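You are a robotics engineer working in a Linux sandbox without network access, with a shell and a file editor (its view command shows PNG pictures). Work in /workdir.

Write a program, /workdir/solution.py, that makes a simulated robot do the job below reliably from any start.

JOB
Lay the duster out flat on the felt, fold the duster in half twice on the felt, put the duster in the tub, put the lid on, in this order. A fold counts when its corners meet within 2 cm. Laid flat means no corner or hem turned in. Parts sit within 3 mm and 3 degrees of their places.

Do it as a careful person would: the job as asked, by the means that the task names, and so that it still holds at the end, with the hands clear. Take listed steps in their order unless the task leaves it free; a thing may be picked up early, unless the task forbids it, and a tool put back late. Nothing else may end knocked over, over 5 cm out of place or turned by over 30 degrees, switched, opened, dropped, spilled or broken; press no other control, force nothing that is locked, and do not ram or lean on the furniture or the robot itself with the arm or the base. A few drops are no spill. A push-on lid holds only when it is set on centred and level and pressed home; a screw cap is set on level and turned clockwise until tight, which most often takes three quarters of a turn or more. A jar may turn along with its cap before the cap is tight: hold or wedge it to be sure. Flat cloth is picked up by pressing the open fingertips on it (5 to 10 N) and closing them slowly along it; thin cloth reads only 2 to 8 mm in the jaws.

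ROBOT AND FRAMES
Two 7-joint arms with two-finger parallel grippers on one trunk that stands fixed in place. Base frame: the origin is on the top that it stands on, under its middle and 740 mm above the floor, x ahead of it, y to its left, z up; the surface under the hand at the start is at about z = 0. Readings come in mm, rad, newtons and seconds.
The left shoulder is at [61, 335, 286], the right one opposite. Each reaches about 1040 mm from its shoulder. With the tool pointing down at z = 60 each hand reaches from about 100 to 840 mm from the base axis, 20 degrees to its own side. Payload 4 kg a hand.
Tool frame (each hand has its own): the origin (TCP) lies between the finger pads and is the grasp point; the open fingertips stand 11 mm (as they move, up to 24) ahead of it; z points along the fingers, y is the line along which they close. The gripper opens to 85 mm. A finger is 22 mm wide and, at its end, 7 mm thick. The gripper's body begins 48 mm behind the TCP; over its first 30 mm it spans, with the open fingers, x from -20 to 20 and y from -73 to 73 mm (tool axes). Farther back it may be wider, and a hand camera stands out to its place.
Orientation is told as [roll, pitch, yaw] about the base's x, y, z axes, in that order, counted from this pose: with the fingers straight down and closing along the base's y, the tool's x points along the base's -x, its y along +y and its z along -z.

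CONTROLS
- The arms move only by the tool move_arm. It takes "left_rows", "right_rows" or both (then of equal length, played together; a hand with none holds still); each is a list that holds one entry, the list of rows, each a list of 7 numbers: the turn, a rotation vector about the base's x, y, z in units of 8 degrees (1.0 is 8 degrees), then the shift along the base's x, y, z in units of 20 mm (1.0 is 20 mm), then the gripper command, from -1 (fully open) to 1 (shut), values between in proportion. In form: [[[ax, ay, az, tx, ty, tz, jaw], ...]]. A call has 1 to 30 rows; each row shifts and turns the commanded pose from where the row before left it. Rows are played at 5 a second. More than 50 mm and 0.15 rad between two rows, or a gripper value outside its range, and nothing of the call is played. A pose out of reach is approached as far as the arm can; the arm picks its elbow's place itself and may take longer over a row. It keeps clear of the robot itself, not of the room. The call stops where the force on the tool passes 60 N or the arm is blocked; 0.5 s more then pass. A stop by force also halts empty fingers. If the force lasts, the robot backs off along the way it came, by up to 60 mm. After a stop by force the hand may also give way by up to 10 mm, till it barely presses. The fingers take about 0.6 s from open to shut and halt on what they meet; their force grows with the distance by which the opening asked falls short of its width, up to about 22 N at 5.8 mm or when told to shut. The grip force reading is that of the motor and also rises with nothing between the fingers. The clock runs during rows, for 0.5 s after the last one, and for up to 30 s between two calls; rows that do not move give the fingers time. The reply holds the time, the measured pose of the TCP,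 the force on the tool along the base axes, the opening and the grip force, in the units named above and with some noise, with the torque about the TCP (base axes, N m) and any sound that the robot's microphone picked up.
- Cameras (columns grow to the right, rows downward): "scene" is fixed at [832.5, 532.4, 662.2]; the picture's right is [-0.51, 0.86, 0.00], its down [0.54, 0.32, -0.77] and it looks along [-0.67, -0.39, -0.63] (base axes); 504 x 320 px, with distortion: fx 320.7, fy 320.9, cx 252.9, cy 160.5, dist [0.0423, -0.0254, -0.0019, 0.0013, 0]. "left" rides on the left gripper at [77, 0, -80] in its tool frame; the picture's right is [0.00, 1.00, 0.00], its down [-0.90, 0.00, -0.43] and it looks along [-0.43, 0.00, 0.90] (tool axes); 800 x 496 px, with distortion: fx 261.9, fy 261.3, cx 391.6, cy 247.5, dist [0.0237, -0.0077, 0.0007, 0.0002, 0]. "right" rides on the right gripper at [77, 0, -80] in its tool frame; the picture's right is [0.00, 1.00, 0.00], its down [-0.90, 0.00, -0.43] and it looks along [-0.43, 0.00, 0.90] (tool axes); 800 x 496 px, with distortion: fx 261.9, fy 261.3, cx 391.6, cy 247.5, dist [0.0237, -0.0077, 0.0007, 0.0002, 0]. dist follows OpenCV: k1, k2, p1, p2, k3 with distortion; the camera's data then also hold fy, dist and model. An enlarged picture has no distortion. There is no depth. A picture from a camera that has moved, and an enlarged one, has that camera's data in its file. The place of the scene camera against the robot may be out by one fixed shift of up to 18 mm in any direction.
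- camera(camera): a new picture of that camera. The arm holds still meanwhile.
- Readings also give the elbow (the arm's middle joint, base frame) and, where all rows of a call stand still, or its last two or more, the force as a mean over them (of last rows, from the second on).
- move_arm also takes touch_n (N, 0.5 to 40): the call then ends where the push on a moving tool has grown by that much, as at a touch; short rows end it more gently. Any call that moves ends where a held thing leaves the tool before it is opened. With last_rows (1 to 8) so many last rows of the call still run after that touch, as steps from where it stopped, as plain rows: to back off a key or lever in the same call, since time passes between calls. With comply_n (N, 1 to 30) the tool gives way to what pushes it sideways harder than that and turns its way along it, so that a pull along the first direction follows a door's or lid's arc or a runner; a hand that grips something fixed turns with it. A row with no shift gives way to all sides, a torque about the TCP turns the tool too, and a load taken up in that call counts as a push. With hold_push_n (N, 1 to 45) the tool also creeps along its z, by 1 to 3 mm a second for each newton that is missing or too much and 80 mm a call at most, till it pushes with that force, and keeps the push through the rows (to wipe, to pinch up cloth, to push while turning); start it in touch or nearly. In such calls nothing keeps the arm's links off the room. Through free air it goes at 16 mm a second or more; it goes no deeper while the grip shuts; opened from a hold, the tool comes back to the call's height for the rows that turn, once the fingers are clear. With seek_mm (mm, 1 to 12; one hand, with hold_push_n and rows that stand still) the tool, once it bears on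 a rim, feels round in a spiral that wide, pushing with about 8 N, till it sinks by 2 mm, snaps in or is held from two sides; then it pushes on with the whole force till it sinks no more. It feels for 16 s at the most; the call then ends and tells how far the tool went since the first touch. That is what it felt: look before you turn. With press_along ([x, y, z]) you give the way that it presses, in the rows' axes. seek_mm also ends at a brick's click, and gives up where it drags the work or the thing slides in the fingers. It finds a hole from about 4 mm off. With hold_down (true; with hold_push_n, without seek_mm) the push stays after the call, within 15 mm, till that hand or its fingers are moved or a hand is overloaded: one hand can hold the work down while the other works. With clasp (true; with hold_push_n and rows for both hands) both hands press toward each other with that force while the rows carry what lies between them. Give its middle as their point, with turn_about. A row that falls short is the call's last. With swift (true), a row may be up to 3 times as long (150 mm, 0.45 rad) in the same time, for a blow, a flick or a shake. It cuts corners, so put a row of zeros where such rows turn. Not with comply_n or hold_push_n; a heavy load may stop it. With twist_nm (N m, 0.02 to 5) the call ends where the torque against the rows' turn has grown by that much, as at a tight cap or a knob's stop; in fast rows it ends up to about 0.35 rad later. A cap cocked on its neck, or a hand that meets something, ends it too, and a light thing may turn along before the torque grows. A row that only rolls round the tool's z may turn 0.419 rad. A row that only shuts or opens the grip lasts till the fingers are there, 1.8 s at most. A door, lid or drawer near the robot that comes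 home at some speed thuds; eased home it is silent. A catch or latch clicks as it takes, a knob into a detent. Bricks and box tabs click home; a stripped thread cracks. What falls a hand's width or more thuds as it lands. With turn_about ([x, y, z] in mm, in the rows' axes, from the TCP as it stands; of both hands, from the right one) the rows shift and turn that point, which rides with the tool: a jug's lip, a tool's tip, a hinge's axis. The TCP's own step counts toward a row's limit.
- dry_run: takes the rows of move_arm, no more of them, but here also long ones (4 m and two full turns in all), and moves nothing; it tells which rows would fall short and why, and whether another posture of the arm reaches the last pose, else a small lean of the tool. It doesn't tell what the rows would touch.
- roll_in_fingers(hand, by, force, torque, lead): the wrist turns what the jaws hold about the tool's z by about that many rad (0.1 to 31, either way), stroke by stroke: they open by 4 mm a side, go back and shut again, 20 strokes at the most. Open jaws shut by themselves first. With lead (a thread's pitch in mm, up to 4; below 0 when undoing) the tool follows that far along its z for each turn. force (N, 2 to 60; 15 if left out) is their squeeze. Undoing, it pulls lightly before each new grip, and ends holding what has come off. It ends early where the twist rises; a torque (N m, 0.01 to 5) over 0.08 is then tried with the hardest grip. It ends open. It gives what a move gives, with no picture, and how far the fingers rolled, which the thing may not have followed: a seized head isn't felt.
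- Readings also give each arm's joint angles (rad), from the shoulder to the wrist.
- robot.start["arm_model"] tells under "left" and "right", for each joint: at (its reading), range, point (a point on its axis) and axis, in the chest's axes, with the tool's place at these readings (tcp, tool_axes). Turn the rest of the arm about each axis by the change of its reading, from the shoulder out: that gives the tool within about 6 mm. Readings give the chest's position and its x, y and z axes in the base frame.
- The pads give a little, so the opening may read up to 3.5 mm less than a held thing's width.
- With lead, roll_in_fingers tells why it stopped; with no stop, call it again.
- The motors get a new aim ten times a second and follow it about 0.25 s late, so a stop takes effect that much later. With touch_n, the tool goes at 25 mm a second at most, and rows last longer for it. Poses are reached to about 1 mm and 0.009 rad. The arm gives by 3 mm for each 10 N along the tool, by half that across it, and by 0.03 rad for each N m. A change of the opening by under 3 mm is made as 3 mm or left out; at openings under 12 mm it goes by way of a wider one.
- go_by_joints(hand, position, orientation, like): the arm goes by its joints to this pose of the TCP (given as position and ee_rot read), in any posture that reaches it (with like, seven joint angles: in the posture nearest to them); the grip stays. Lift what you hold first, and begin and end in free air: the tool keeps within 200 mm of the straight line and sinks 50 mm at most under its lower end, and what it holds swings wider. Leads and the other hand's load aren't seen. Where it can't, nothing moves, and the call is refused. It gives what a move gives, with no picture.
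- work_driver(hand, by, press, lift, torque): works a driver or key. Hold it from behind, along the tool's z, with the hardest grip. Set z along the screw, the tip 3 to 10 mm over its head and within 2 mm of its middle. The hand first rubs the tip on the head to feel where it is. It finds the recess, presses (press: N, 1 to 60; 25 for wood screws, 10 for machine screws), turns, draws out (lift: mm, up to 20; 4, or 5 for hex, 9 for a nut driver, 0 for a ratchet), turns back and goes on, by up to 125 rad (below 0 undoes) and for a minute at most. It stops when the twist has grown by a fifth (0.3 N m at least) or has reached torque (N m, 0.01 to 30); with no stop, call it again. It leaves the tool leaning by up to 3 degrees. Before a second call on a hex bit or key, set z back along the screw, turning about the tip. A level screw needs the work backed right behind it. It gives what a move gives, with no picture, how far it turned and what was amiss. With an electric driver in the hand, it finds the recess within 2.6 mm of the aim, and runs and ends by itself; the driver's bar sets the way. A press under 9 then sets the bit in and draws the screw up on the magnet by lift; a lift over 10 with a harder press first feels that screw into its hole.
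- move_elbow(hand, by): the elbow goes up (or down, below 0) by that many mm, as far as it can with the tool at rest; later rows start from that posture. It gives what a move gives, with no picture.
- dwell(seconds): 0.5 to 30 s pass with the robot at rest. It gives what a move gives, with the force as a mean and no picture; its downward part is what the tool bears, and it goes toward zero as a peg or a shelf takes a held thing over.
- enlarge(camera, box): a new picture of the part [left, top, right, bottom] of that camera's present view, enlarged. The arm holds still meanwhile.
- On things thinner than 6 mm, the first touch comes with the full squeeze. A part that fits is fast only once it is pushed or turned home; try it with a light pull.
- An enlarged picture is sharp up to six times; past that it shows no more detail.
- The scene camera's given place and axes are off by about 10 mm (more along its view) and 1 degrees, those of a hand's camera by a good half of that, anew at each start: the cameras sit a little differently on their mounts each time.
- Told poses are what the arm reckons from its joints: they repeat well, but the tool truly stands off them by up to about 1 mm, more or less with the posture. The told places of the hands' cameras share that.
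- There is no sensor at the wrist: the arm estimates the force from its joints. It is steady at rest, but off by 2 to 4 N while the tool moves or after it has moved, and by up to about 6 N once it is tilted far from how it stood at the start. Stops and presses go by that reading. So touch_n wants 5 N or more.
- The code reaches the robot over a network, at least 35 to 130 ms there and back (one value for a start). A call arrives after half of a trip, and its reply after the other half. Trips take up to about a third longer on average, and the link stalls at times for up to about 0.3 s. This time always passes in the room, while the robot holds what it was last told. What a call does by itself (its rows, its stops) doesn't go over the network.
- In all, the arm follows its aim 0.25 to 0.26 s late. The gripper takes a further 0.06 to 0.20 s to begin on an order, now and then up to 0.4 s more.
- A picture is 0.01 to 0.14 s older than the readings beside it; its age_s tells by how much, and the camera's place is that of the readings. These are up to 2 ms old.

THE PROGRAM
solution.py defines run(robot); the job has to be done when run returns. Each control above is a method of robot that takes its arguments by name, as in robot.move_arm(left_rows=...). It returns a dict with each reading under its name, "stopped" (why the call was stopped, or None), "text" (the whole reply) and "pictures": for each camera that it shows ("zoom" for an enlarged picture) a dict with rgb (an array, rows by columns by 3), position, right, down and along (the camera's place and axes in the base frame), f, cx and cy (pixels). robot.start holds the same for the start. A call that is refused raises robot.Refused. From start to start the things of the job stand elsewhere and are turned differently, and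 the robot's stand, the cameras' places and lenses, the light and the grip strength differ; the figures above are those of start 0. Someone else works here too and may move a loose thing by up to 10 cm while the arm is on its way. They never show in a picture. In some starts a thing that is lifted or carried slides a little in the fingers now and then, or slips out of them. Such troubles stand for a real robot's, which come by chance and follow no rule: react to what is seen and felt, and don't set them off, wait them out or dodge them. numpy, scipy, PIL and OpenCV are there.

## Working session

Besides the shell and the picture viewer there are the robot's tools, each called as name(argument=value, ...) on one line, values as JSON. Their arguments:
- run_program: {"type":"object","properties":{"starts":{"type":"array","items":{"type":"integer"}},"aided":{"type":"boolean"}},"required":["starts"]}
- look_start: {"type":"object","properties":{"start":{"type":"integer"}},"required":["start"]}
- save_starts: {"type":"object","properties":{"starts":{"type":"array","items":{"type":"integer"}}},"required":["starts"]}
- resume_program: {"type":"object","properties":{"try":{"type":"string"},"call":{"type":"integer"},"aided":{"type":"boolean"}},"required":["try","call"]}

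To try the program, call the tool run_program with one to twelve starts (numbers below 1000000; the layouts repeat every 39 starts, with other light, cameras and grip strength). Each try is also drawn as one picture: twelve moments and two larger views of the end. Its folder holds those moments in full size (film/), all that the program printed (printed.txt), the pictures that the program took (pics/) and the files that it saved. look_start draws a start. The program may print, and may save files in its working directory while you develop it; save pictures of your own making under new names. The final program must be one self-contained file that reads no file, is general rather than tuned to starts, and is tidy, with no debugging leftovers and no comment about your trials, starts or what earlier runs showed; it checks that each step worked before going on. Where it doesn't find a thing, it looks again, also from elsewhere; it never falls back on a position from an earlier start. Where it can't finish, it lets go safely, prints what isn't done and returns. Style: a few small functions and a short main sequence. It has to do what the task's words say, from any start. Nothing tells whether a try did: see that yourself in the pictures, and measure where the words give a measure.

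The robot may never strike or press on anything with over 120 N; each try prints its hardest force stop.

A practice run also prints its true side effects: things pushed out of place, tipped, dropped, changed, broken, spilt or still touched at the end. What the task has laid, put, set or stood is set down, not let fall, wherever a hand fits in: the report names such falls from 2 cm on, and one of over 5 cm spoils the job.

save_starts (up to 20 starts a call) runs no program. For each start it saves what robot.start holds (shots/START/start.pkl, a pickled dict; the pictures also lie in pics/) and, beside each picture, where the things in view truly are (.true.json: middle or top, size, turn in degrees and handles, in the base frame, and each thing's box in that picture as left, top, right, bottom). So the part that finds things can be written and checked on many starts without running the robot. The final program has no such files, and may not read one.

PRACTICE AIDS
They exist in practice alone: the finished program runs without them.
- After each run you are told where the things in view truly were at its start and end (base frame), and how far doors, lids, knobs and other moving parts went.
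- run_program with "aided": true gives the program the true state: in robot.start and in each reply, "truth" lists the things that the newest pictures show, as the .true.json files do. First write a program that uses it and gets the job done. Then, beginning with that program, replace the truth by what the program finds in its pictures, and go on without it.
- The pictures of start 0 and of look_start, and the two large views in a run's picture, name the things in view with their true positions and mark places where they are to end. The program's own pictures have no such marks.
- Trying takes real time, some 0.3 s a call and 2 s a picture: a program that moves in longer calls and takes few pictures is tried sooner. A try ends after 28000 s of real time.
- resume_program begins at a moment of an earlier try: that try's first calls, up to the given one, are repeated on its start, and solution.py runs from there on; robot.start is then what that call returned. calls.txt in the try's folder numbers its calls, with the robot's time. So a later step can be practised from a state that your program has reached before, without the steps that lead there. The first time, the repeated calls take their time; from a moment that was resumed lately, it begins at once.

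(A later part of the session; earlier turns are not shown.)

```bash
cd /workdir; cat src/c_motion.py src/d_bench.py
```

```text
# ---------------------------------------------------------------- arms

# Balls (x, y, height over the fingertips, radius) that cover a hand with its camera.
HAND_BALLS = np.array([(0, y * side, z, r) for y, z, r in ((20, 12, 10), (32, 50, 18), (44, 85, 20)) for side in (1, -1)]
                      + [(0, 0, z, 42) for z in (115, 165, 220, 275, 333)]
                      + [(-77, 0, 112, 24), (-60, 20, 195, 30), (-60, -20, 195, 30)], float)
MAST_BALLS = np.array([(-10, 0, 30, 46), (35, 0, 90, 26), (-20, 0, 90, 30), (-70, 0, 90, 26), (-110, 0, 90, 26)]
                      + [(-15 - 0.27 * z, 0, 100 + z, 20) for z in range(30, 700, 45)], float)
BASE_BALLS = np.array([(60, y, z, 48) for y in (330, -330) for z in range(30, 320, 55)], float)
JOINT_7_SENSE = {'left': -1, 'right': 1}
ANY_LEAN = [0j] + [size * np.exp(1j * way) for size in np.arange(0.15, 0.95, 0.15) for way in np.arange(12) * np.pi / 6]
SIDE_LEAN = 0.12 * np.array([0, 1, -1, 2, -2, 3, -3, 4, -4, 5, -5])
OUT = 14  # the cost from which a pose or a plan is not tried


def tilt(lean):
    return Rotation.from_rotvec([lean.imag, -lean.real, 0])


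def attitude(pose):
    return tilt(complex(pose.lean)) * Rotation.from_rotvec([0, 0, pose.yaw])


def backed_off(pose, distance):
    x, y, z = attitude(pose).apply([0, 0, distance])
    return pose._replace(at=pose.at + complex(x, y), z=pose.z + z)


def raised(poses, by):
    return {hand: pose._replace(z=pose.z + by) for hand, pose in poses.items()}


def between(a, b, share):
    return Pose(*(p + (q - p) * share for p, q in zip(a, b)))


def distance(a, b):
    return np.hypot(abs(b.at - a.at), b.z - a.z)


def bearing(hand, at):
    return np.angle(at - SHOULDER[hand])


def wound(hand, at, yaw):
    """The same yaw, wound so that it lies in the last joint's range."""
    return bearing(hand, at) - (bearing(hand, at) - yaw) % (2 * np.pi)


def arm_balls(hand, pose):
    """Balls that cover the hand and the arm with its elbow up, and how far the posture nears the arm's limits."""
    turn = attitude(pose).as_matrix()
    tip, shoulder = xyz(pose.at, pose.z), xyz(SHOULDER[hand], SHOULDER_Z)
    wrist = tip + turn[:, 2] * WRIST_TO_TIP
    out, span = complex(*(wrist - shoulder)[:2]), np.linalg.norm(wrist - shoulder)
    rise = np.arctan2(wrist[2] - SHOULDER_Z, abs(out)) + np.arccos(
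        np.clip((span ** 2 + UPPER_ARM ** 2 - FOREARM ** 2) / (2 * span * UPPER_ARM), -1, 1))
    elbow = shoulder + UPPER_ARM * xyz(unit(out) * np.cos(rise), np.sin(rise))
    bend = np.arccos((elbow - wrist) @ turn[:, 2] / np.linalg.norm(elbow - wrist))
    excess = [(span - 700) / 10, (300 - span) / 15, (bend - 1.85) / 0.06, (-UPPER_ARM * np.cos(rise) - 40) / 25,
              (abs(pose.yaw - np.angle(out) + np.pi) - 2.2) / 0.2, (abs(np.angle(out)) - 2.4) / 0.2]
    links = np.vstack([np.linspace(wrist, elbow, 6)[1:], np.linspace(elbow, shoulder, 7)[1:-1]])
    hand_part = np.c_[tip + HAND_BALLS[:, :3] @ turn.T, HAND_BALLS[:, 3]]
    return np.vstack([hand_part, np.c_[links, np.full(len(links), 46)]]), excess


def gap(a, b):
    return (np.linalg.norm(a[:, None, :3] - b[None, :, :3], axis=2) - a[:, None, 3] - b[None, :, 3]).min()


def crowding(poses):
    """The cost of the two arms being near each other or crossed."""
    if len(poses) < 2:
        return 0
    balls = [arm_balls(hand, pose)[0] for hand, pose in poses.items()]
    for arm in balls:
        arm[len(HAND_BALLS):, 3] += 20
    ways = {hand: pose.at - SHOULDER[hand] for hand, pose in poses.items()}
    crossed = all(along(SHOULDER[OTHER[hand]] - SHOULDER[hand], 1j * way) * along(poses[OTHER[hand]].at - SHOULDER[hand], 1j * way) < 0
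                  for hand, way in ways.items())
    return max(0, (25 - gap(*balls)) / 9) ** 2 + 8 * crossed


class Arms:
    """Moves the hands along paths: lists of {hand: Pose}."""

    def __init__(self, robot):
        self.robot, self.state = robot, robot.start
        self.jaws = {hand: OPEN for hand in HANDS}

    def pose(self, hand):
        turn = Rotation.from_euler('xyz', self.state[hand + '_ee_rot'])
        down = turn.apply([0, 0, -1])
        x, y, z = self.state[hand + '_position'] + TCP_TO_TIP * down
        lean = complex(*down[:2]) / np.sinc(np.arccos(np.clip(-down[2], -1, 1)) / np.pi)
        yaw = (tilt(lean).inv() * turn).as_rotvec()[2]
        near = bearing(hand, complex(x, y)) - np.pi + JOINT_7_SENSE[hand] * self.state[hand + '_joint angles'][6]
        return Pose(complex(x, y), z, near + np.angle(np.exp(1j * (yaw - near))), lean)

    def poses(self, hands=HANDS):
        return {hand: self.pose(hand) for hand in hands}

    def holds(self, hand):
        return self.jaws[hand] < 8 and self.state[hand + '_opening'] > 0.7

    def rows(self, path, step, turn):
        now, rows = self.poses({hand for stop in path for hand in stop}), {}
        for stop in path:
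            goals = {**now, **stop}
            count = max(max(distance(a, b) / step, (abs(b.yaw - a.yaw) + abs(b.lean - a.lean)) / turn)
                        for a, b in zip(now.values(), goals.values()))
            for hand in now:
                poses = [between(now[hand], goals[hand], share) for share in np.linspace(0, 1, int(count) + 2)]
                places = np.array([xyz(*backed_off(pose, TCP_TO_TIP)[:2]) for pose in poses])
                turns = [(attitude(b) * attitude(a).inv()).as_rotvec(degrees=True) for a, b in zip(poses, poses[1:])]
                rows.setdefault(hand, []).extend(
                    np.r_[t / 8, shift / 20, 1 - 2 * self.jaws[hand] / OPEN].tolist() for t, shift in zip(turns, np.diff(places, axis=0)))
            now = goals
        return rows

    def can_follow(self, path):
        for coarse in (1, 2, 4, 8):
            rows = self.rows(path, 120 * coarse, 0.5 * coarse)
            if max(map(len, rows.values())) <= 30:
                break
        try:
            reply = self.robot.dry_run(**{hand + '_rows': [some] for hand, some in rows.items()})
        except self.robot.Refused:
            return False
        return not any('fall short' in key for key in reply)

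    def play(self, rows, **options):
        """Plays the rows; tells why they were stopped, if they were."""
        for first in range(0, max(map(len, rows.values())), 30):
            self.state = self.robot.move_arm(**{hand + '_rows': [some[first:first + 30]] for hand, some in rows.items()}, **options)
            if self.state['stopped']:
                return self.state['stopped']

    def follow(self, path, step=40):
        """Follows the path to its end; cloth that only settles in the fingers does not end it."""
        holders = [hand for hand in HANDS if self.holds(hand)]
        stopped = self.play(self.rows(path, step, 0.14))
        if not all(map(self.holds, holders)):
            raise Hitch('the duster slipped out of the fingers')
        if stopped and holders and 'left the tool' in stopped:
            hand = holders[0]
            now, stops = self.pose(hand), [stop[hand] for stop in path if hand in stop]
            detours = [distance(a, now) + distance(now, b) - distance(a, b) for a, b in zip(stops, stops[1:])] + [10]
            return self.follow(path[(np.argmin(detours) + 1) % len(detours):], step)
        for hand, goal in path[-1].items():
            pose = self.pose(hand)
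            if stopped or abs(pose.at - goal.at) > 8 or abs(pose.z - goal.z) > 15 or abs(pose.yaw - goal.yaw) > 0.1:
                raise Hitch(f'the {hand} hand did not get there: {stopped}')

    def feel(self, path, step, force):
        """Follows the path until a hand feels this force; tells whether it did."""
        return bool(self.play(self.rows(path, step, 0.14), touch_n=force))

    def set_jaws(self, hands, opening):
        self.jaws.update({hand: opening for hand in hands})
        self.play({hand: [[0] * 6 + [1 - 2 * opening / OPEN]] * 2 for hand in hands})

    def rub(self, shifts, opening, force, settle):
        """Presses the fingertips down and slowly sets the jaws, while each hand shifts as given."""
        rows, count = {}, int(max(abs(self.jaws[hand] - opening) for hand in shifts) // 4.5) + 1
        for hand, shift in shifts.items():
            widths = np.r_[[self.jaws[hand]] * settle, np.linspace(self.jaws[hand], opening, count + 1)[1:], [opening] * 2]
            steps = np.r_[[0] * settle, [shift / count] * count, 0, 0] + 0.12 * (-1) ** np.arange(len(widths))
            rows[hand] = [[0, 0, 0, s.real / 20, s.imag / 20, 0, 1 - 2 * w / OPEN] for s, w in zip(steps + 0j, widths)]
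            self.jaws[hand] = opening
        self.play(rows, hold_push_n=force)

    def right_elbows(self, hands):
        for hand in hands:
            wrist = backed_off(self.pose(hand), WRIST_TO_TIP).at
            elbow = complex(*self.state[hand + '_elbow'][:2])
            if abs(along(elbow - SHOULDER[hand], 1j * unit(wrist - SHOULDER[hand]))) > 90:
                try:
                    self.state = self.robot.move_elbow(hand=hand, by=150)
                except self.robot.Refused:
                    pass


def air_way(hand, start, goal, height, swing):
    """Up to the height, across (in a swing round the shoulder, or straight) and down."""
    a, b = (pose._replace(z=max(pose.z, height)) for pose in (start, goal))
    way = [between(a, b, share) for share in np.linspace(0, 1, 4)]
    if swing:
        arc = np.exp(np.linspace(np.log(a.at - SHOULDER[hand]), np.log(b.at - SHOULDER[hand]), 4))
        way = [pose._replace(at=SHOULDER[hand] + at) for pose, at in zip(way, arc)]
    return way + [goal]



def air_paths(now, goals):
    """Paths through the air, the plainest first: the hands together, then one after the other."""
    for orders in ([None], list(permutations(goals)) * (len(goals) > 1)):
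        for height, order, swings in product((130, 300), orders, product((False, True), repeat=len(goals))):
            legs = {hand: air_way(hand, now[hand], goals[hand], height, swing) for hand, swing in zip(goals, swings)}
            yield [{hand: pose} for hand in order for pose in legs[hand]] if order else [dict(zip(legs, stop)) for stop in zip(*legs.values())]

# ---------------------------------------------------------------- the workplace

class Bench:
    """What is known of the table and the things on it, and the hands that work there."""

    def __init__(self, robot):
        self.robot, self.arms = robot, Arms(robot)
        self.random = np.random.default_rng(0)
        self.mounts, self.creeps, self.last_held = {}, {}, []
        self.felt = self.tub = self.lid = self.wall = self.duster = self.middle = None

    def strain(self, hand, pose, in_tub=False):
        """The cost of a pose, from the arm's limits and from nearness to things; 0 is easy."""
        balls, excess = arm_balls(hand, pose)
        at, z, radius = balls[:, 0] + 1j * balls[:, 1], balls[:, 2], balls[:, 3]
        gaps = [gap(balls, MAST_BALLS) - 10, gap(balls[:len(HAND_BALLS)], BASE_BALLS) - 10, (z - radius)[4:].min(),
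                FELT_TO_WALL - 50 - (along(at - self.felt.at, self.wall) + radius).max()]
        for thing, top in ((None if in_tub else self.tub, TUB.top), (self.lid, LID.top)):
            if thing:
                gaps.append((np.hypot(np.maximum(outside(thing, at), 0), np.maximum(z - top, 0)) - radius).min() - 14)
        return sum(max(0, e) ** 2 for e in excess + [(12 - g) / 5 for g in gaps])

    def stance(self, hand, pose, leans=ANY_LEAN, back=0, **options):
        """(cost, pose) for the easiest of these leans, added to the pose's own and then backed off along the tool."""
        best = np.inf, pose
        for lean in leans:
            if abs(lean) ** 2 * 6 >= best[0]:
                break
            leant = backed_off(pose._replace(lean=pose.lean + lean), back)
            best = min(best, (abs(lean) ** 2 * 6 + self.strain(hand, leant, **options), leant), key=cost_of)
        return best

    def trouble(self, path):
        """The worst strain and crowding on the way along the path."""
        now, worst = self.arms.poses(), 0
        for stop in path:
            goal = {**now, **stop}
            for share in (0.34, 0.67, 1) if goal != now else ():
                poses = {hand: between(now[hand], goal[hand], share) for hand in HANDS}
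                worst = max(worst, crowding(poses) + sum(self.strain(hand, poses[hand]) for hand in stop))
            now = goal
        return worst

    def travel(self, goals):
        """Takes the hands through the air to these poses, by a way that is clear of the room and the robot."""
        now, found = self.arms.poses(), []
        bound = max(crowding({**now, **ends}) + sum(self.strain(hand, ends[hand]) for hand in goals) for ends in (now, goals))
        for path in air_paths(now, goals):
            cost = self.trouble(path) - bound
            if cost > 1:
                found.append((cost, path))
            elif self.arms.can_follow(path):
                break
        else:
            path = next((path for cost, path in sorted(found, key=cost_of)[:5] if cost < OUT and self.arms.can_follow(path)), None)
            if not path:
                raise Hitch('no clear way for the ' + ' and '.join(goals) + ' arm')
        self.arms.follow(path)
        self.arms.right_elbows(goals)

    def resting(self, hand, busy):
        """A pose for this hand that is out of the way of the other one's poses."""
        now, taken = self.arms.pose(hand), np.vstack([arm_balls(OTHER[hand], pose)[0] for pose in busy])

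        def cost(pose):
            strain = max(self.strain(hand, stop) for stop in air_way(hand, now, pose, 130, True)[1:])
            apart = gap(arm_balls(hand, pose)[0], taken)
            return strain + abs(pose.at - now.at) / 300 - min(abs(pose.at - busy[0].at), 450) / 60 - min(apart, 150) / 15
        places = SHOULDER[hand] + 380 * np.exp(1j * np.radians(np.arange(-105, 106, 15)))
        return min([Pose(at, 230, bearing(hand, at) - np.pi, 0j) for at in places] + [now] * int(now.z > 150), key=cost)

    def go(self, goals, then=()):
        """Takes hands to their goals, and an idle hand out of the way of these and of the path that follows."""
        for idle in set(HANDS) - set(goals):
            rest = self.resting(idle, [stop[OTHER[idle]] for stop in (goals, *then)])
            if rest != self.arms.pose(idle):
                goals = {**goals, idle: rest}
        try:
            self.travel(goals)
        except Hitch:
            for hand in HANDS:
                self.travel({hand: self.resting(hand, [self.arms.pose(OTHER[hand])] + [goals.get(OTHER[hand])] * (OTHER[hand] in goals))})
            self.travel(goals)

    def outlooks(self, at, back, hands=HANDS, axis=None):
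        """(cost, hand, pose) for looking down on a place, the best first."""
        found = []
        for hand, way in product(hands, (axis or self.felt.axis) * QUARTERS):
            yaw = wound(hand, at, np.angle(way))
            cost, pose = self.stance(hand, Pose(at + way * (300 - back) / 3.5, 0, yaw, 0j), back=back)
            x, y, _ = attitude(pose).apply([-77, 0, 104])
            cost += (abs(pose.at + complex(x, y) - at) / 80) ** 2 + abs(yaw - self.arms.pose(hand).yaw) / 4
            found.append((cost + abs(at - SHOULDER[hand]) / 500 + (hand not in self.mounts), hand, pose))
        return sorted(found, key=cost_of)

    def picture(self, camera, close=False):
        if close:
            picture = self.robot.enlarge(camera=camera, box=[140, 0, 660, 322])['pictures']['zoom']
        else:
            picture = self.robot.camera(camera=camera)['pictures'][camera]
        return View(picture, self.mounts.get(camera, np.zeros(6)))

    def view_from(self, outlooks, close=True):
        """A picture from the first of these outlooks that a hand gets to."""
        for _, hand, pose in outlooks[:4]:
            self.arms.jaws[hand] = OPEN
            try:
                self.go({hand: pose})
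            except Hitch:
                continue
            return self.picture(hand, close)
        raise Hitch('no hand gets to look there')

    def all_views(self):
        return [self.picture(camera) for camera in ('scene',) + HANDS]

    def calibrate(self, hand):
        """Finds the felt exactly, and how the hand's camera sits on its mount, from views of the felt's edges."""
        views, outlooks = [], self.outlooks(self.felt.at, 380, [hand])
        ordered = sorted(outlooks[:3], key=lambda outlook: outlook[2].yaw)
        if abs(ordered[0][2].yaw - self.arms.pose(hand).yaw) > abs(ordered[-1][2].yaw - self.arms.pose(hand).yaw):
            ordered.reverse()
        for outlook in ordered:
            try:
                views.append(self.view_from([outlook], close=False))
            except Hitch:
                continue
        felt = len(views) > 1 and search(views, FELT, self.felt.at, 120)
        felt = felt and refine(views, FELT, felt, calibrate=True)
        if not felt:
            raise Hitch('the felt is not seen from above')
        self.felt, self.mounts[hand] = felt, views[0].mount
        return views

    def look_down(self, at, back, axis=None):
        """A close view of the place from above, by a calibrated camera."""
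        hand = self.outlooks(at, back, axis=axis)[0][1]
        if hand not in self.mounts:
            self.calibrate(hand)
        return self.view_from(self.outlooks(at, back, [hand], axis))

    def measure(self, kind, guess):
        """The tub's or the lid's exact place, looked for near the guess and then all over the table."""
        for _ in range(4):
            if guess:
                view = self.look_down(guess.at, 235 + kind.top, guess.axis)
                seen = search([view], kind, guess.at, 130)
                exact = seen and abs(seen.at - guess.at) < 30 and refine([view], kind, seen)
                if exact and abs(exact.side - kind.side) < 9:
                    return exact
            guess = guess and seen or search(self.all_views(), kind, self.felt.at, 550)
        raise Hitch(f'the {kind.name} is not to be seen')

    def outline(self):
        """The duster's outline from above; it is looked for where it was last and then all over the table."""
        for _ in range(5):
            ring = duster_ring([self.look_down(self.duster, 300)], self.duster, 330, 1.2, self.felt, self.tub)
            if ring is not None and abs(ring.mean() - self.duster) < 70:
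                self.duster = ring.mean()
                return ring
            if ring is None:
                ring = duster_ring(self.all_views(), self.felt.at, 650, 4, self.felt, self.tub)
            self.duster = self.felt.at + 300 * self.random.normal(size=2) @ [1, 1j] if ring is None else ring.mean()
        raise Hitch('the duster is not to be seen')


def cost_of(entry):
    return entry[0]


def survey(bench):
    """Finds the felt, the wall, the tub, the lid and the duster."""
    views = bench.all_views()
    felt = bench.felt = search(views, FELT, 300, 700)
    if not felt:
        raise Hitch('the felt is not to be seen')
    tub, lid = search(views, TUB, felt.at, 450), search(views, LID, felt.at, 550)
    # The felt lies at the table's front edge, so nothing stands beyond that side; the wall is opposite.
    standing = np.array([MAST, *SHOULDER.values()] + [thing.at for thing in (tub, lid) if thing]) - felt.at
    bench.wall = -min(felt.axis * QUARTERS, key=lambda way: along(standing, way).max())
    views += bench.calibrate(bench.outlooks((tub or felt).at, 285)[0][1])
    bench.tub = bench.measure(TUB, tub)
    bench.lid = bench.measure(LID, search(views, LID, felt.at, 550))
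    ring = duster_ring(views, felt.at, 650, 4, bench.felt, bench.tub)
    bench.duster = felt.at if ring is None else ring.mean()
```

```bash
cd /workdir; cat src/e_cloth.py src/f_finish.py src/z_dev.py
```

```text
# ---------------------------------------------------------------- pinching and laying cloth

def middle_of(poses):
    return np.mean([pose.at for pose in poses.values()])


def stances(bench, poses):
    """(cost, poses) with the leans that the arms need; near the table a hand's two fingers stay level."""
    cost, leant = 0, {}
    for hand, pose in poses.items():
        way, inward = np.exp(1j * pose.yaw), middle_of(poses) - pose.at
        splay = way * along(inward, way) / (abs(inward) + 1) * max(0, 100 - abs(inward)) / 800
        strain, leant[hand] = bench.stance(hand, pose._replace(lean=splay), ANY_LEAN if pose.z > 40 else SIDE_LEAN * way)
        cost += strain
    return cost + crowding(leant), leant


def touching(poses):
    """The poses shifted so that the lower edges of leaning fingertips touch where their middles were."""
    return {hand: pose._replace(at=pose.at + 9 * pose.lean / max(abs(pose.lean), 0.2)) for hand, pose in poses.items()}


def pinch_stances(bench, grips):
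    """(cost, poses) for every way to share the grips out among the hands, the best first."""
    found = []
    for hands, sides in product(permutations(HANDS, len(grips)), product((1j, -1j), repeat=len(grips))):
        cost, poses = stances(bench, {hand: Pose(grip.at, 0, wound(hand, grip.at, np.angle(grip.inward * side)), 0j)
                                      for hand, grip, side in zip(hands, grips, sides)})
        found.append((cost, touching(poses)))
    return sorted(found, key=cost_of)


def clutter(bench, points, overhang=-20):
    """The cost of cloth lying at these points, off the felt or against other things."""
    gaps = [overhang - outside(bench.felt, points), outside(bench.tub, points) - 20, outside(bench.lid, points) - 12]
    gaps += [abs(points - post) - 66 for post in (MAST, *SHOULDER.values())]
    return sum((max(0, -gap.min()) / 11) ** 2 for gap in gaps)


def rectangle(length, width):
    ring = np.exp(2j * np.pi * np.arange(48) / 48)
    ring /= np.maximum(abs(ring.real), abs(ring.imag))
    return (ring.real * length + 1j * ring.imag * width) / 2


def lay_plans(bench, held, ahead, lay, limit=OUT):
    """(cost, way, path) for hanging the cloth over a spot's far end (4 stops) and drawing it down; the best first."""
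    middle, height, plans = middle_of(held), max(pose.z for pose in held.values()), []
    high = lay.length + 45
    for spot_cost, centre, way in lay.spots:
        end, turn = centre + way * lay.behind, np.angle(way / ahead)
        across = end - way * lay.run - middle
        stops = [(middle + across * share, turn * share, max(z * high, min(height, high)))
                 for share, z in ((0, 0.45), (0.3, 0.9), (0.65, 1), (1, 1))]
        stops += [(end + way * s, turn, z) for s, z in ((-lay.run, high - 35), (80 - lay.run, high - 70), (35 + high / 2 - lay.run, high / 2 - 20),
                                                        (high - lay.run - 15, 30), (10, 14), (0, 2))]
        base, worst, path = spot_cost + abs(turn) / 3 + abs(across) / 800, 0, []
        for at, angle, z in reversed(stops):
            if base + worst >= limit:
                break
            cost, poses = stances(bench, {hand: Pose(at + (pose.at - middle) * np.exp(1j * angle), z, pose.yaw + angle, 0j)
                                          for hand, pose in held.items()})
            worst, path = max(worst, cost), [poses] + path
        if base + worst < limit:
            plans.append((base + worst, way, path))
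            limit = min(limit, base + worst + 2)
    return sorted(plans, key=cost_of)


def best_move(bench, moves):
    """Of (cost, move)s the one that costs least with the arms' strain, its pinching poses and the path after them."""
    limit, best = 3 * OUT, None
    for doubt, move in sorted(moves, key=cost_of):
        for cost, poses in pinch_stances(bench, move.grips) if doubt < limit else ():
            if cost < OUT:
                for lay_cost, _, path in lay_plans(bench, poses, move.ahead, move.lay, min(OUT, 2 * (limit - doubt) - cost))[:1]:
                    limit, best = doubt + (cost + lay_cost) / 2, (move, poses, path)
    if not best:
        raise Hitch('the duster lies out of reach')
    return best


def pinch(bench, poses, width, force, creeps, then, ring=None):
    """Pinches the cloth, each hand creeping as given while it shuts; with a ring, only if the duster still lies so."""
    arms = bench.arms
    arms.jaws.update({hand: width for hand in poses})
    bench.go({hand: backed_off(pose, 70) for hand, pose in poses.items()}, then)
    if ring is not None and not all(still_there(bench.picture(hand), ring, pose.at, 10) for hand, pose in poses.items()):
        raise Hitch('the duster has been moved')
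    arms.follow([{hand: backed_off(pose, 22) for hand, pose in poses.items()}], 20)
    arms.feel([{hand: backed_off(pose, 1) for hand, pose in poses.items()}], 5, 8)
    arms.rub(creeps, 0, force, 6)
    bench.creeps = {hand: creep / np.exp(1j * poses[hand].yaw) for hand, creep in creeps.items()}
    if not all(map(arms.holds, poses)):
        wipe_off(bench, width + 6)
        raise Hitch('the pinch took nothing')


def hang(bench, hands, ahead, lay):
    """Carries the cloth to where it hangs ready to be laid; returns the way that it will be drawn and that path."""
    for _, way, path in lay_plans(bench, bench.arms.poses(hands), ahead, lay, 2 * OUT)[:6]:
        if bench.arms.can_follow(path):
            bench.arms.follow(path[:4])
            bench.duster = middle_of(path[-1]) - way * lay.behind
            return way, path[4:]
    raise Hitch('there is no way to lay the duster from this hold')


def wipe_off(bench, width):
    """Lets go of a pinch on the table: the fingers press and wipe back the way they crept as they open."""
    arms = bench.arms
    held = arms.poses(bench.creeps)
    bench.last_held = [pose.at for pose in held.values()]
    arms.rub({hand: -1.47 * bench.creeps[hand] * np.exp(1j * pose.yaw) for hand, pose in held.items()}, width, 5, 3)
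    arms.follow([raised(arms.poses(held), 70)], 25)


def set_down(bench):
    """After a hitch: lowers what is still held, on the felt if it can, lets go of it and lifts the hands."""
    arms = bench.arms
    held = arms.poses([hand for hand in HANDS if arms.holds(hand)])
    if held and max(pose.z for pose in held.values()) > 40:
        over_felt = {hand: pose._replace(at=pose.at + bench.middle - middle_of(held), z=60) for hand, pose in held.items()}
        try:
            bench.go(stances(bench, over_felt)[1])
        except Hitch:
            pass
        arms.feel([{hand: arms.pose(hand)._replace(z=10) for hand in held}], 20, 10)
        bench.duster = middle_of(arms.poses(held))
    for hand in HANDS:
        arms.set_jaws([hand], max(arms.jaws[hand], 45))
        if arms.pose(hand).z < 90:
            arms.play(arms.rows([{hand: arms.pose(hand)._replace(z=100)}], 25, 0.14))


def felt_spots(bench, length, width, onward):
    """The best (cost, middle, way)s for cloth of this size on the felt; onward(middle, way) costs the next step."""
    spots, shape = [], rectangle(length, width)
    room = (FELT.side - width) / 2 - 12
    for way in bench.felt.axis * np.exp(2j * np.pi * np.arange(24) / 24):
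        fits = sorted([(clutter(bench, middle + way * shape) + abs(middle - bench.middle) / 400, middle)
                       for middle in grid(bench.felt.at, room, room / 4, bench.felt.axis).ravel()], key=cost_of)
        spots += [(cost, middle, way) for cost, middle in fits if cost < fits[0][0] + 1]
    spots = sorted(spots, key=cost_of)
    spots = [spot for spot in spots if spot[0] < spots[0][0] + 4]
    spots = sorted([(cost + onward(middle, way), middle, way) for cost, middle, way in spots[::len(spots) // 150 + 1]], key=cost_of)
    kept = []
    for cost, middle, way in spots:
        if not any(abs(way - other) < 0.3 and abs(middle - near) < 45 for _, near, other in kept):
            kept.append((cost - spots[0][0], middle, way))
    return kept[:16]


# ---------------------------------------------------------------- spreading the duster

CORNER_WIDTH, ROUNDS = 38, 30


def corner_grip(corner):
    return Grip(corner.at + corner.inward * np.clip(29 - corner.blunt, 18, 27), corner.inward)


def spreading_lays(bench):
    """How the duster can be laid on the felt: from one corner, and from a hem so that two hands reach another hem."""
    def regrip(middle, way):
        for extra, hem in ((0, -way), (1, 1j * way), (1, -1j * way)):
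            outward = hem * unit(1 + np.array([1j, -1j]))
            yield extra + pinch_stances(bench, [Grip(middle + 178 * out, -out) for out in outward])[0][0] / 2

    def onward(middle, way):
        costs = regrip(middle, way)
        tail = next(costs)
        return tail if tail < 1.5 else min(tail, *costs)
    bench.middle = bench.felt.at
    hem = Lay(262, 307, 112, felt_spots(bench, DUSTER_SIDE, DUSTER_SIDE, onward))
    bench.middle = hem.spots[0][1]
    kite = np.r_[np.linspace(-230, 200, 12), 100j, -100j]
    drapes = [(clutter(bench, bench.middle + way * kite, 15) / 2, bench.middle, way)
              for way in bench.felt.axis * np.exp(2j * np.pi * np.arange(12) / 12)]
    return Lay(380, 425, 168, sorted(drapes, key=cost_of)), hem


def falseness(corner):
    """How little this looks like one of the duster's own corners, lying open."""
    return min(abs(corner.angle - np.pi / 2) / 0.25 + max(0, corner.blunt - 3) / 3, 5)


def spreading_moves(ring, drape, hem, last_held):
    """(doubt, move)s: both ends of a straight side for two hands; a corner or any point of the outline for one."""
    corners, moves = corners_of(ring), []
    for a, b, stray in sides_of(ring, corners):
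        length = abs(b.at - a.at)
        if 190 < length < 315:
            lesser, greater = sorted(map(falseness, (a, b)))
            doubt = lesser + greater / 2 + max(0, 290 - length) / 40 + stray / 12
            doubt += 2 * sum(abs(corner.at - at) < 75 for corner in (a, b) for at in last_held) * (len(last_held) - 1)
            moves.append((doubt, Move([corner_grip(a), corner_grip(b)], -1j * unit(b.at - a.at), hem)))
    for corner in corners:
        doubt = 7 + max(0, corner.angle - 1.7) / 0.3 + max(0, corner.blunt) / 8 - abs(corner.at - ring.mean()) / 150
        moves.append((doubt, Move([corner_grip(corner)], -corner.inward, drape)))
    for point, inward in zip(ring[::25], 1j * unit(np.roll(ring, -8) - np.roll(ring, 8))[::25]):
        moves.append((12, Move([Grip(point + 24 * inward, inward)], -inward, drape)))
    return moves


def stretch(bench, sure):
    """Draws the hands apart until the cloth between them is taut: by a little where it is sure to be a whole hem."""
    arms = bench.arms

    def apart(by):
        held = arms.poses()
        return [{hand: pose._replace(at=pose.at + by / 2 * unit(pose.at - middle_of(held))) for hand, pose in held.items()}]

    def span():
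        return abs(arms.pose('left').at - arms.pose('right').at)
    arms.follow(apart(np.clip(234 - span(), 5, 12) if sure else 4), 3)
    if not sure and arms.feel(apart(max(300 - span(), 10)), 2, 3.5):
        arms.follow(apart(-5))


def spread(bench, ring, moves):
    """One round of lifting the duster and laying it down again."""
    nearly_flat = area(ring) > 0.89 * DUSTER_SIDE ** 2
    move, poses, path = best_move(bench, moves)
    hands, creeps = list(poses), [grip.inward * (CORNER_WIDTH / 2 - 2) for grip in move.grips]
    pinch(bench, poses, CORNER_WIDTH, 6, dict(zip(hands, creeps)), path, ring if nearly_flat else None)
    way, path = hang(bench, hands, move.ahead, move.lay)
    if len(hands) == 2:
        stretch(bench, nearly_flat and abs(move.grips[0].at - move.grips[1].at) > 238)
        _, path = hang(bench, hands, way, move.lay)
    bench.arms.follow(path, 25)
    wipe_off(bench, CORNER_WIDTH + 6)


def lies_flat(bench, ring):
    """Whether the duster lies open on the felt, with four pointed corners and straight hems."""
    quad = quad_of(ring)
    tips = [tip_toward(ring, unit(corner - ring.mean())) for corner in quad]
    return (area(ring) > 0.925 * DUSTER_SIDE ** 2 and outside(bench.felt, ring).max() < 0
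            and all(reach > 194 and narrow < 28 and 26 < wide < 52 for reach, narrow, wide in tips)
            and all(stray < 13 for _, _, stray in sides_of(ring, corners_of(ring))))


def flatten(bench):
    """Lays the duster out until it lies flat; returns its outline."""
    drape, hem = spreading_lays(bench)
    best = stale = 0
    for _ in range(ROUNDS):
        try:
            ring = bench.outline()
            if lies_flat(bench, ring):
                return ring
            best, stale = (area(ring), 0) if area(ring) > best + 1000 else (best, stale + 1)
            moves = spreading_moves(ring, drape, hem, bench.last_held)
            if stale > 5:
                moves, best = [entry for entry in moves if entry[1].lay is drape], 0
            spread(bench, ring, [(doubt + bench.random.normal(0, 0.4), move) for doubt, move in moves])
        except Hitch:
            set_down(bench)
    raise Hitch('the duster does not come to lie flat')


# ---------------------------------------------------------------- folding

HALF = DUSTER_SIDE / 2
PITCH = [0]
FOLD_PATH = ((-185, 165, 0), (-175, 135, 0), (-110, 100, 0.3), (-55, 55, 0.6), (-20, 25, 0.9), (0, 10, 1))  # ahead of the end, height, share of the pitch


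def carried(held, to, turn, z, lean=0):
    """The hands' poses after they are taken to that middle, turned about it and leant, together."""
    spin = np.exp(1j * turn)
    return {hand: Pose(to + (pose.at - middle_of(held)) * spin, z, pose.yaw + turn, pose.lean * spin + lean) for hand, pose in held.items()}


def steady_stances(bench, stops, limit):
    """(cost, first poses) with one sideways lean for each hand that serves at all the stops."""
    cost, leans = 0, {}
    for hand in stops[0]:
        best = limit, 0
        for lean in SIDE_LEAN:
            worst = 40 * lean ** 2
            for pose in (stop[hand] for stop in stops):
                if worst < best[0]:
                    worst = max(worst, 40 * lean ** 2 + bench.strain(hand, pose._replace(lean=pose.lean + lean * np.exp(1j * pose.yaw))))
            best = min(best, (worst, lean), key=cost_of)
        cost, leans[hand] = cost + best[0], best[1]
        if cost >= limit:
            return np.inf, None
    leant = [{hand: pose._replace(lean=pose.lean + leans[hand] * np.exp(1j * pose.yaw)) for hand, pose in stop.items()} for stop in stops]
    cost += max(map(crowding, leant))
    return (cost, leant[0]) if cost < limit else (np.inf, None)


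def holds_of(grips):
    """Every way to share two grips out among the hands; near each other, they lean apart."""
    apart = grips[1].at - grips[0].at
    splays = np.array([1, -1]) * unit(apart) * max(0, 170 - abs(apart)) / 600
    for hands, sides in product(permutations(HANDS), product((1j, -1j), repeat=2)):
        yield {hand: Pose(grip.at, 0, wound(hand, grip.at, np.angle(grip.inward * side)), splay)
               for hand, grip, side, splay in zip(hands, grips, sides, splays)}


def fold_cost(bench, held, ahead, middle, way, limit):
    """(cost, pinching poses) for a fold by this hold that ends with its middle there, facing that way."""
    end, turn = middle + way * 62, np.angle(way / ahead)
    stops = [held] + [carried(held, end + way * s, turn, z, -way * share * PITCH[0]) for s, z, share in (FOLD_PATH[-1], FOLD_PATH[0])]
    cost, poses = steady_stances(bench, stops, limit)
    return cost + abs(turn) / 2 + abs(end - 90 * way - middle_of(held)) / 400, poses


def fold_plans(bench, creases, spots, want=None):
    """(cost, pinching poses, path, way)s for the folds along these creases, the best first."""
    plans, limit = [], OUT
    holds = [(held, grips[0].inward * side) for grips in creases for held in holds_of(grips) for side in (1, -1)
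             if steady_stances(bench, [held], OUT)[0] < OUT and (want is None or along(grips[0].inward * side, want) > 0.7)]
    for (spot_cost, middle, way), (held, ahead) in product(spots, holds):
        if spot_cost < limit and along(way, ahead) > -0.1:
            cost, poses = fold_cost(bench, held, ahead, middle, way, limit - spot_cost)
            if spot_cost + cost < limit:
                plans.append((spot_cost + cost, poses, ahead, middle, way))
                limit = min(limit, spot_cost + cost + 1.5)
    return sorted(plans, key=cost_of)


def fold_path(held, ahead, middle, way):
    end, turn = middle + way * 62, np.angle(way / ahead)
    start, above = middle_of(held), end + way * FOLD_PATH[0][0]
    rise = [carried(held, start + (above - start) * share, turn * share, z) for share, z in ((0, 100), (0, 165), (0.5, 165))]
    return rise + [carried(held, end + way * s, turn, z, -way * share * PITCH[0]) for s, z, share in FOLD_PATH]


def spots_for(bench, length, width, onward):
    """(cost, middle, way)s for cloth of this size on the felt; onward(middle, way) costs the next step."""
    spots, shape = [], rectangle(length + 20, width + 10)
    for way in bench.felt.axis * np.exp(2j * np.pi * np.arange(12) / 12):
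        for middle in grid(bench.felt.at, 105, 52.5, bench.felt.axis).ravel():
            cost = clutter(bench, middle + way * shape, -10)
            if cost < 3:
                spots.append((cost + onward(middle, way), middle, way))
    return sorted(spots, key=cost_of)


def second_fold_cost(bench, middle, way):
    best = OUT
    for held in holds_of([Grip(middle + side * 56 * way, 1j * way) for side in (1, -1)]):
        for ahead, shift in product((1j * way, -1j * way), (0, -60)):
            best = min(best, fold_cost(bench, held, ahead, middle + shift * ahead, ahead, best)[0])
    return best


def crease_grips(quad, a=18, b=18):
    """Grips at both ends of the line that halves the first side square; the fingers close across it."""
    way, start = 1j * unit(quad[1] - quad[0]), quad[:2].mean()
    depth = along(quad[2:].mean() - start, way)
    return [Grip(start + a * way, 1j * way), Grip(start + (depth - b) * way, 1j * way)]


def middle_grips(quad):
    start, end = quad[:2].mean(), quad[2:].mean()
    way = unit(end - start)
    return [Grip(start + 18 * way, 1j * way), Grip(end - 18 * way, 1j * way)]


# ---- dev tail
import time, pickle, sys, traceback
T0=time.time(); REC=[]
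def log(*a,out=False):
    t=f"[{time.time()-T0:.0f}] "+' '.join(str(x).replace("np.float64","").replace("np.complex128","") for x in a)
    open('log.txt','a').write(t+'\n')
    if out: print(t)
def fmt(p): return f'({p.at.real:.0f},{p.at.imag:.0f},{p.z:.0f} y{np.degrees(p.yaw):.0f} l{np.degrees(abs(p.lean)):.0f})'
def fmts(P): return ' '.join(h[0]+fmt(p) for h,p in P.items())
class Spy:
    def __init__(s,r): s.r=r; s.start=r.start; s.Refused=r.Refused; s.truth={}; s.n=0; s.t=0
    def __getattr__(s,name):
        f=getattr(s.r,name)
        def g(**k):
            s.n+=1
            try: r=f(**k)
            except s.Refused as e: log(s.n,'REFUSED',name,e); raise
            s.t=r.get('t',s.t)
            if name in('camera','enlarge'): s.truth.update({t['name']:t for t in r.get('truth',[])})
            if name=='dry_run':
                for key in r:
                    if 'fall short' in key: log(s.n,'dry',key[:5],r[key].split("(",1)[-1][:60])
            elif r.get('stopped'): log(s.n,'touch' if 'as much as' in r['stopped'] else 'STOP',r['stopped'][11:30 if 'as much as' in r['stopped'] else 100])
            if name=='move_elbow': log(s.n,'elbow',k['hand'],r[k['hand']+'_elbow'])
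            return r
        return g
def sq(q): return None if not q else f'({q.at.real:.1f},{q.at.imag:.1f} {np.degrees(np.angle(q.axis)):.1f} {q.side:.1f})'
def save(): pickle.dump(REC,open('rec.pkl','wb'))
_bm=best_move
def best_move(bench,moves):
    t=time.time(); r=_bm(bench,moves); d=[c for c,m in moves if m is r[0]][0]
    log(f'  move doubt {d:.1f}',fmts(r[1]),'->',fmts(r[2][-1]),f'{time.time()-t:.1f}s'); REC[-1]['grips']=[g.at for g in r[0].grips]; save(); return r
_st=stretch
def stretch(bench,sure):
    a=bench.arms; s0=abs(a.pose('left').at-a.pose('right').at); _st(bench,sure); r=abs(a.pose("left").at-a.pose("right").at); log(f"  stretch {int(sure)} {s0:.0f}->{r:.0f}",a.state['left_opening'],a.state['right_opening']); return r
_pi=pinch
def pinch(bench,*a,**k):
    r=_pi(bench,*a,**k); A=bench.arms; log('  pinched n',bench.robot.n,[(h[0],A.state[h+'_opening'],round(A.pose(h).z,1),A.state[h+'_contact_force'][2]) for h in HANDS if A.jaws[h]==0]); return r
_ld=Bench.look_down
def look_down(s,*a,**k): s.lastview=_ld(s,*a,**k); return s.lastview
Bench.look_down=look_down
_ol=Bench.outline
def outline(b):
    ring=_ol(b); spy=b.robot
    d=spy.truth.get('duster',{}); cs=corners_of(ring); v=b.lastview
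    P=grid(ring.mean(),260,1.0,b.felt.axis)[::-1]
    REC.append(dict(ring=ring,truth=d,img=v.read(v.rgb,P,2).astype(np.uint8),P0=P[0,0],ax=b.felt.axis,n=spy.n)); save()
    pickle.dump({k:v for k,v in vars(b).items() if k in('wall','mounts','duster','last_held','middle')} | {k:tuple(getattr(b,k)) for k in ('felt','tub','lid')},open(f'bench{spy.n}.pkl','wb'))
    log(f'#{len(REC)} n{spy.n} t{spy.t:.0f} area {area(ring)/297**2:.3f} open',d.get('lies_open'),[(round(np.degrees(c.angle)),round(c.blunt)) for c in cs] if len(cs)<6 else len(cs))
    return ring
Bench.outline=outline
def run(robot):
    spy=Spy(robot); b=Bench(spy)
    try: test(spy,b)
    except Exception as e:
        log('EXC',repr(e),[(f.name,f.lineno) for f in traceback.extract_tb(e.__traceback__)][1:],out=True)
    log('end t',spy.t,'calls',spy.n,[round(area(r['ring'])/297**2,2) for r in REC],out=True)
```

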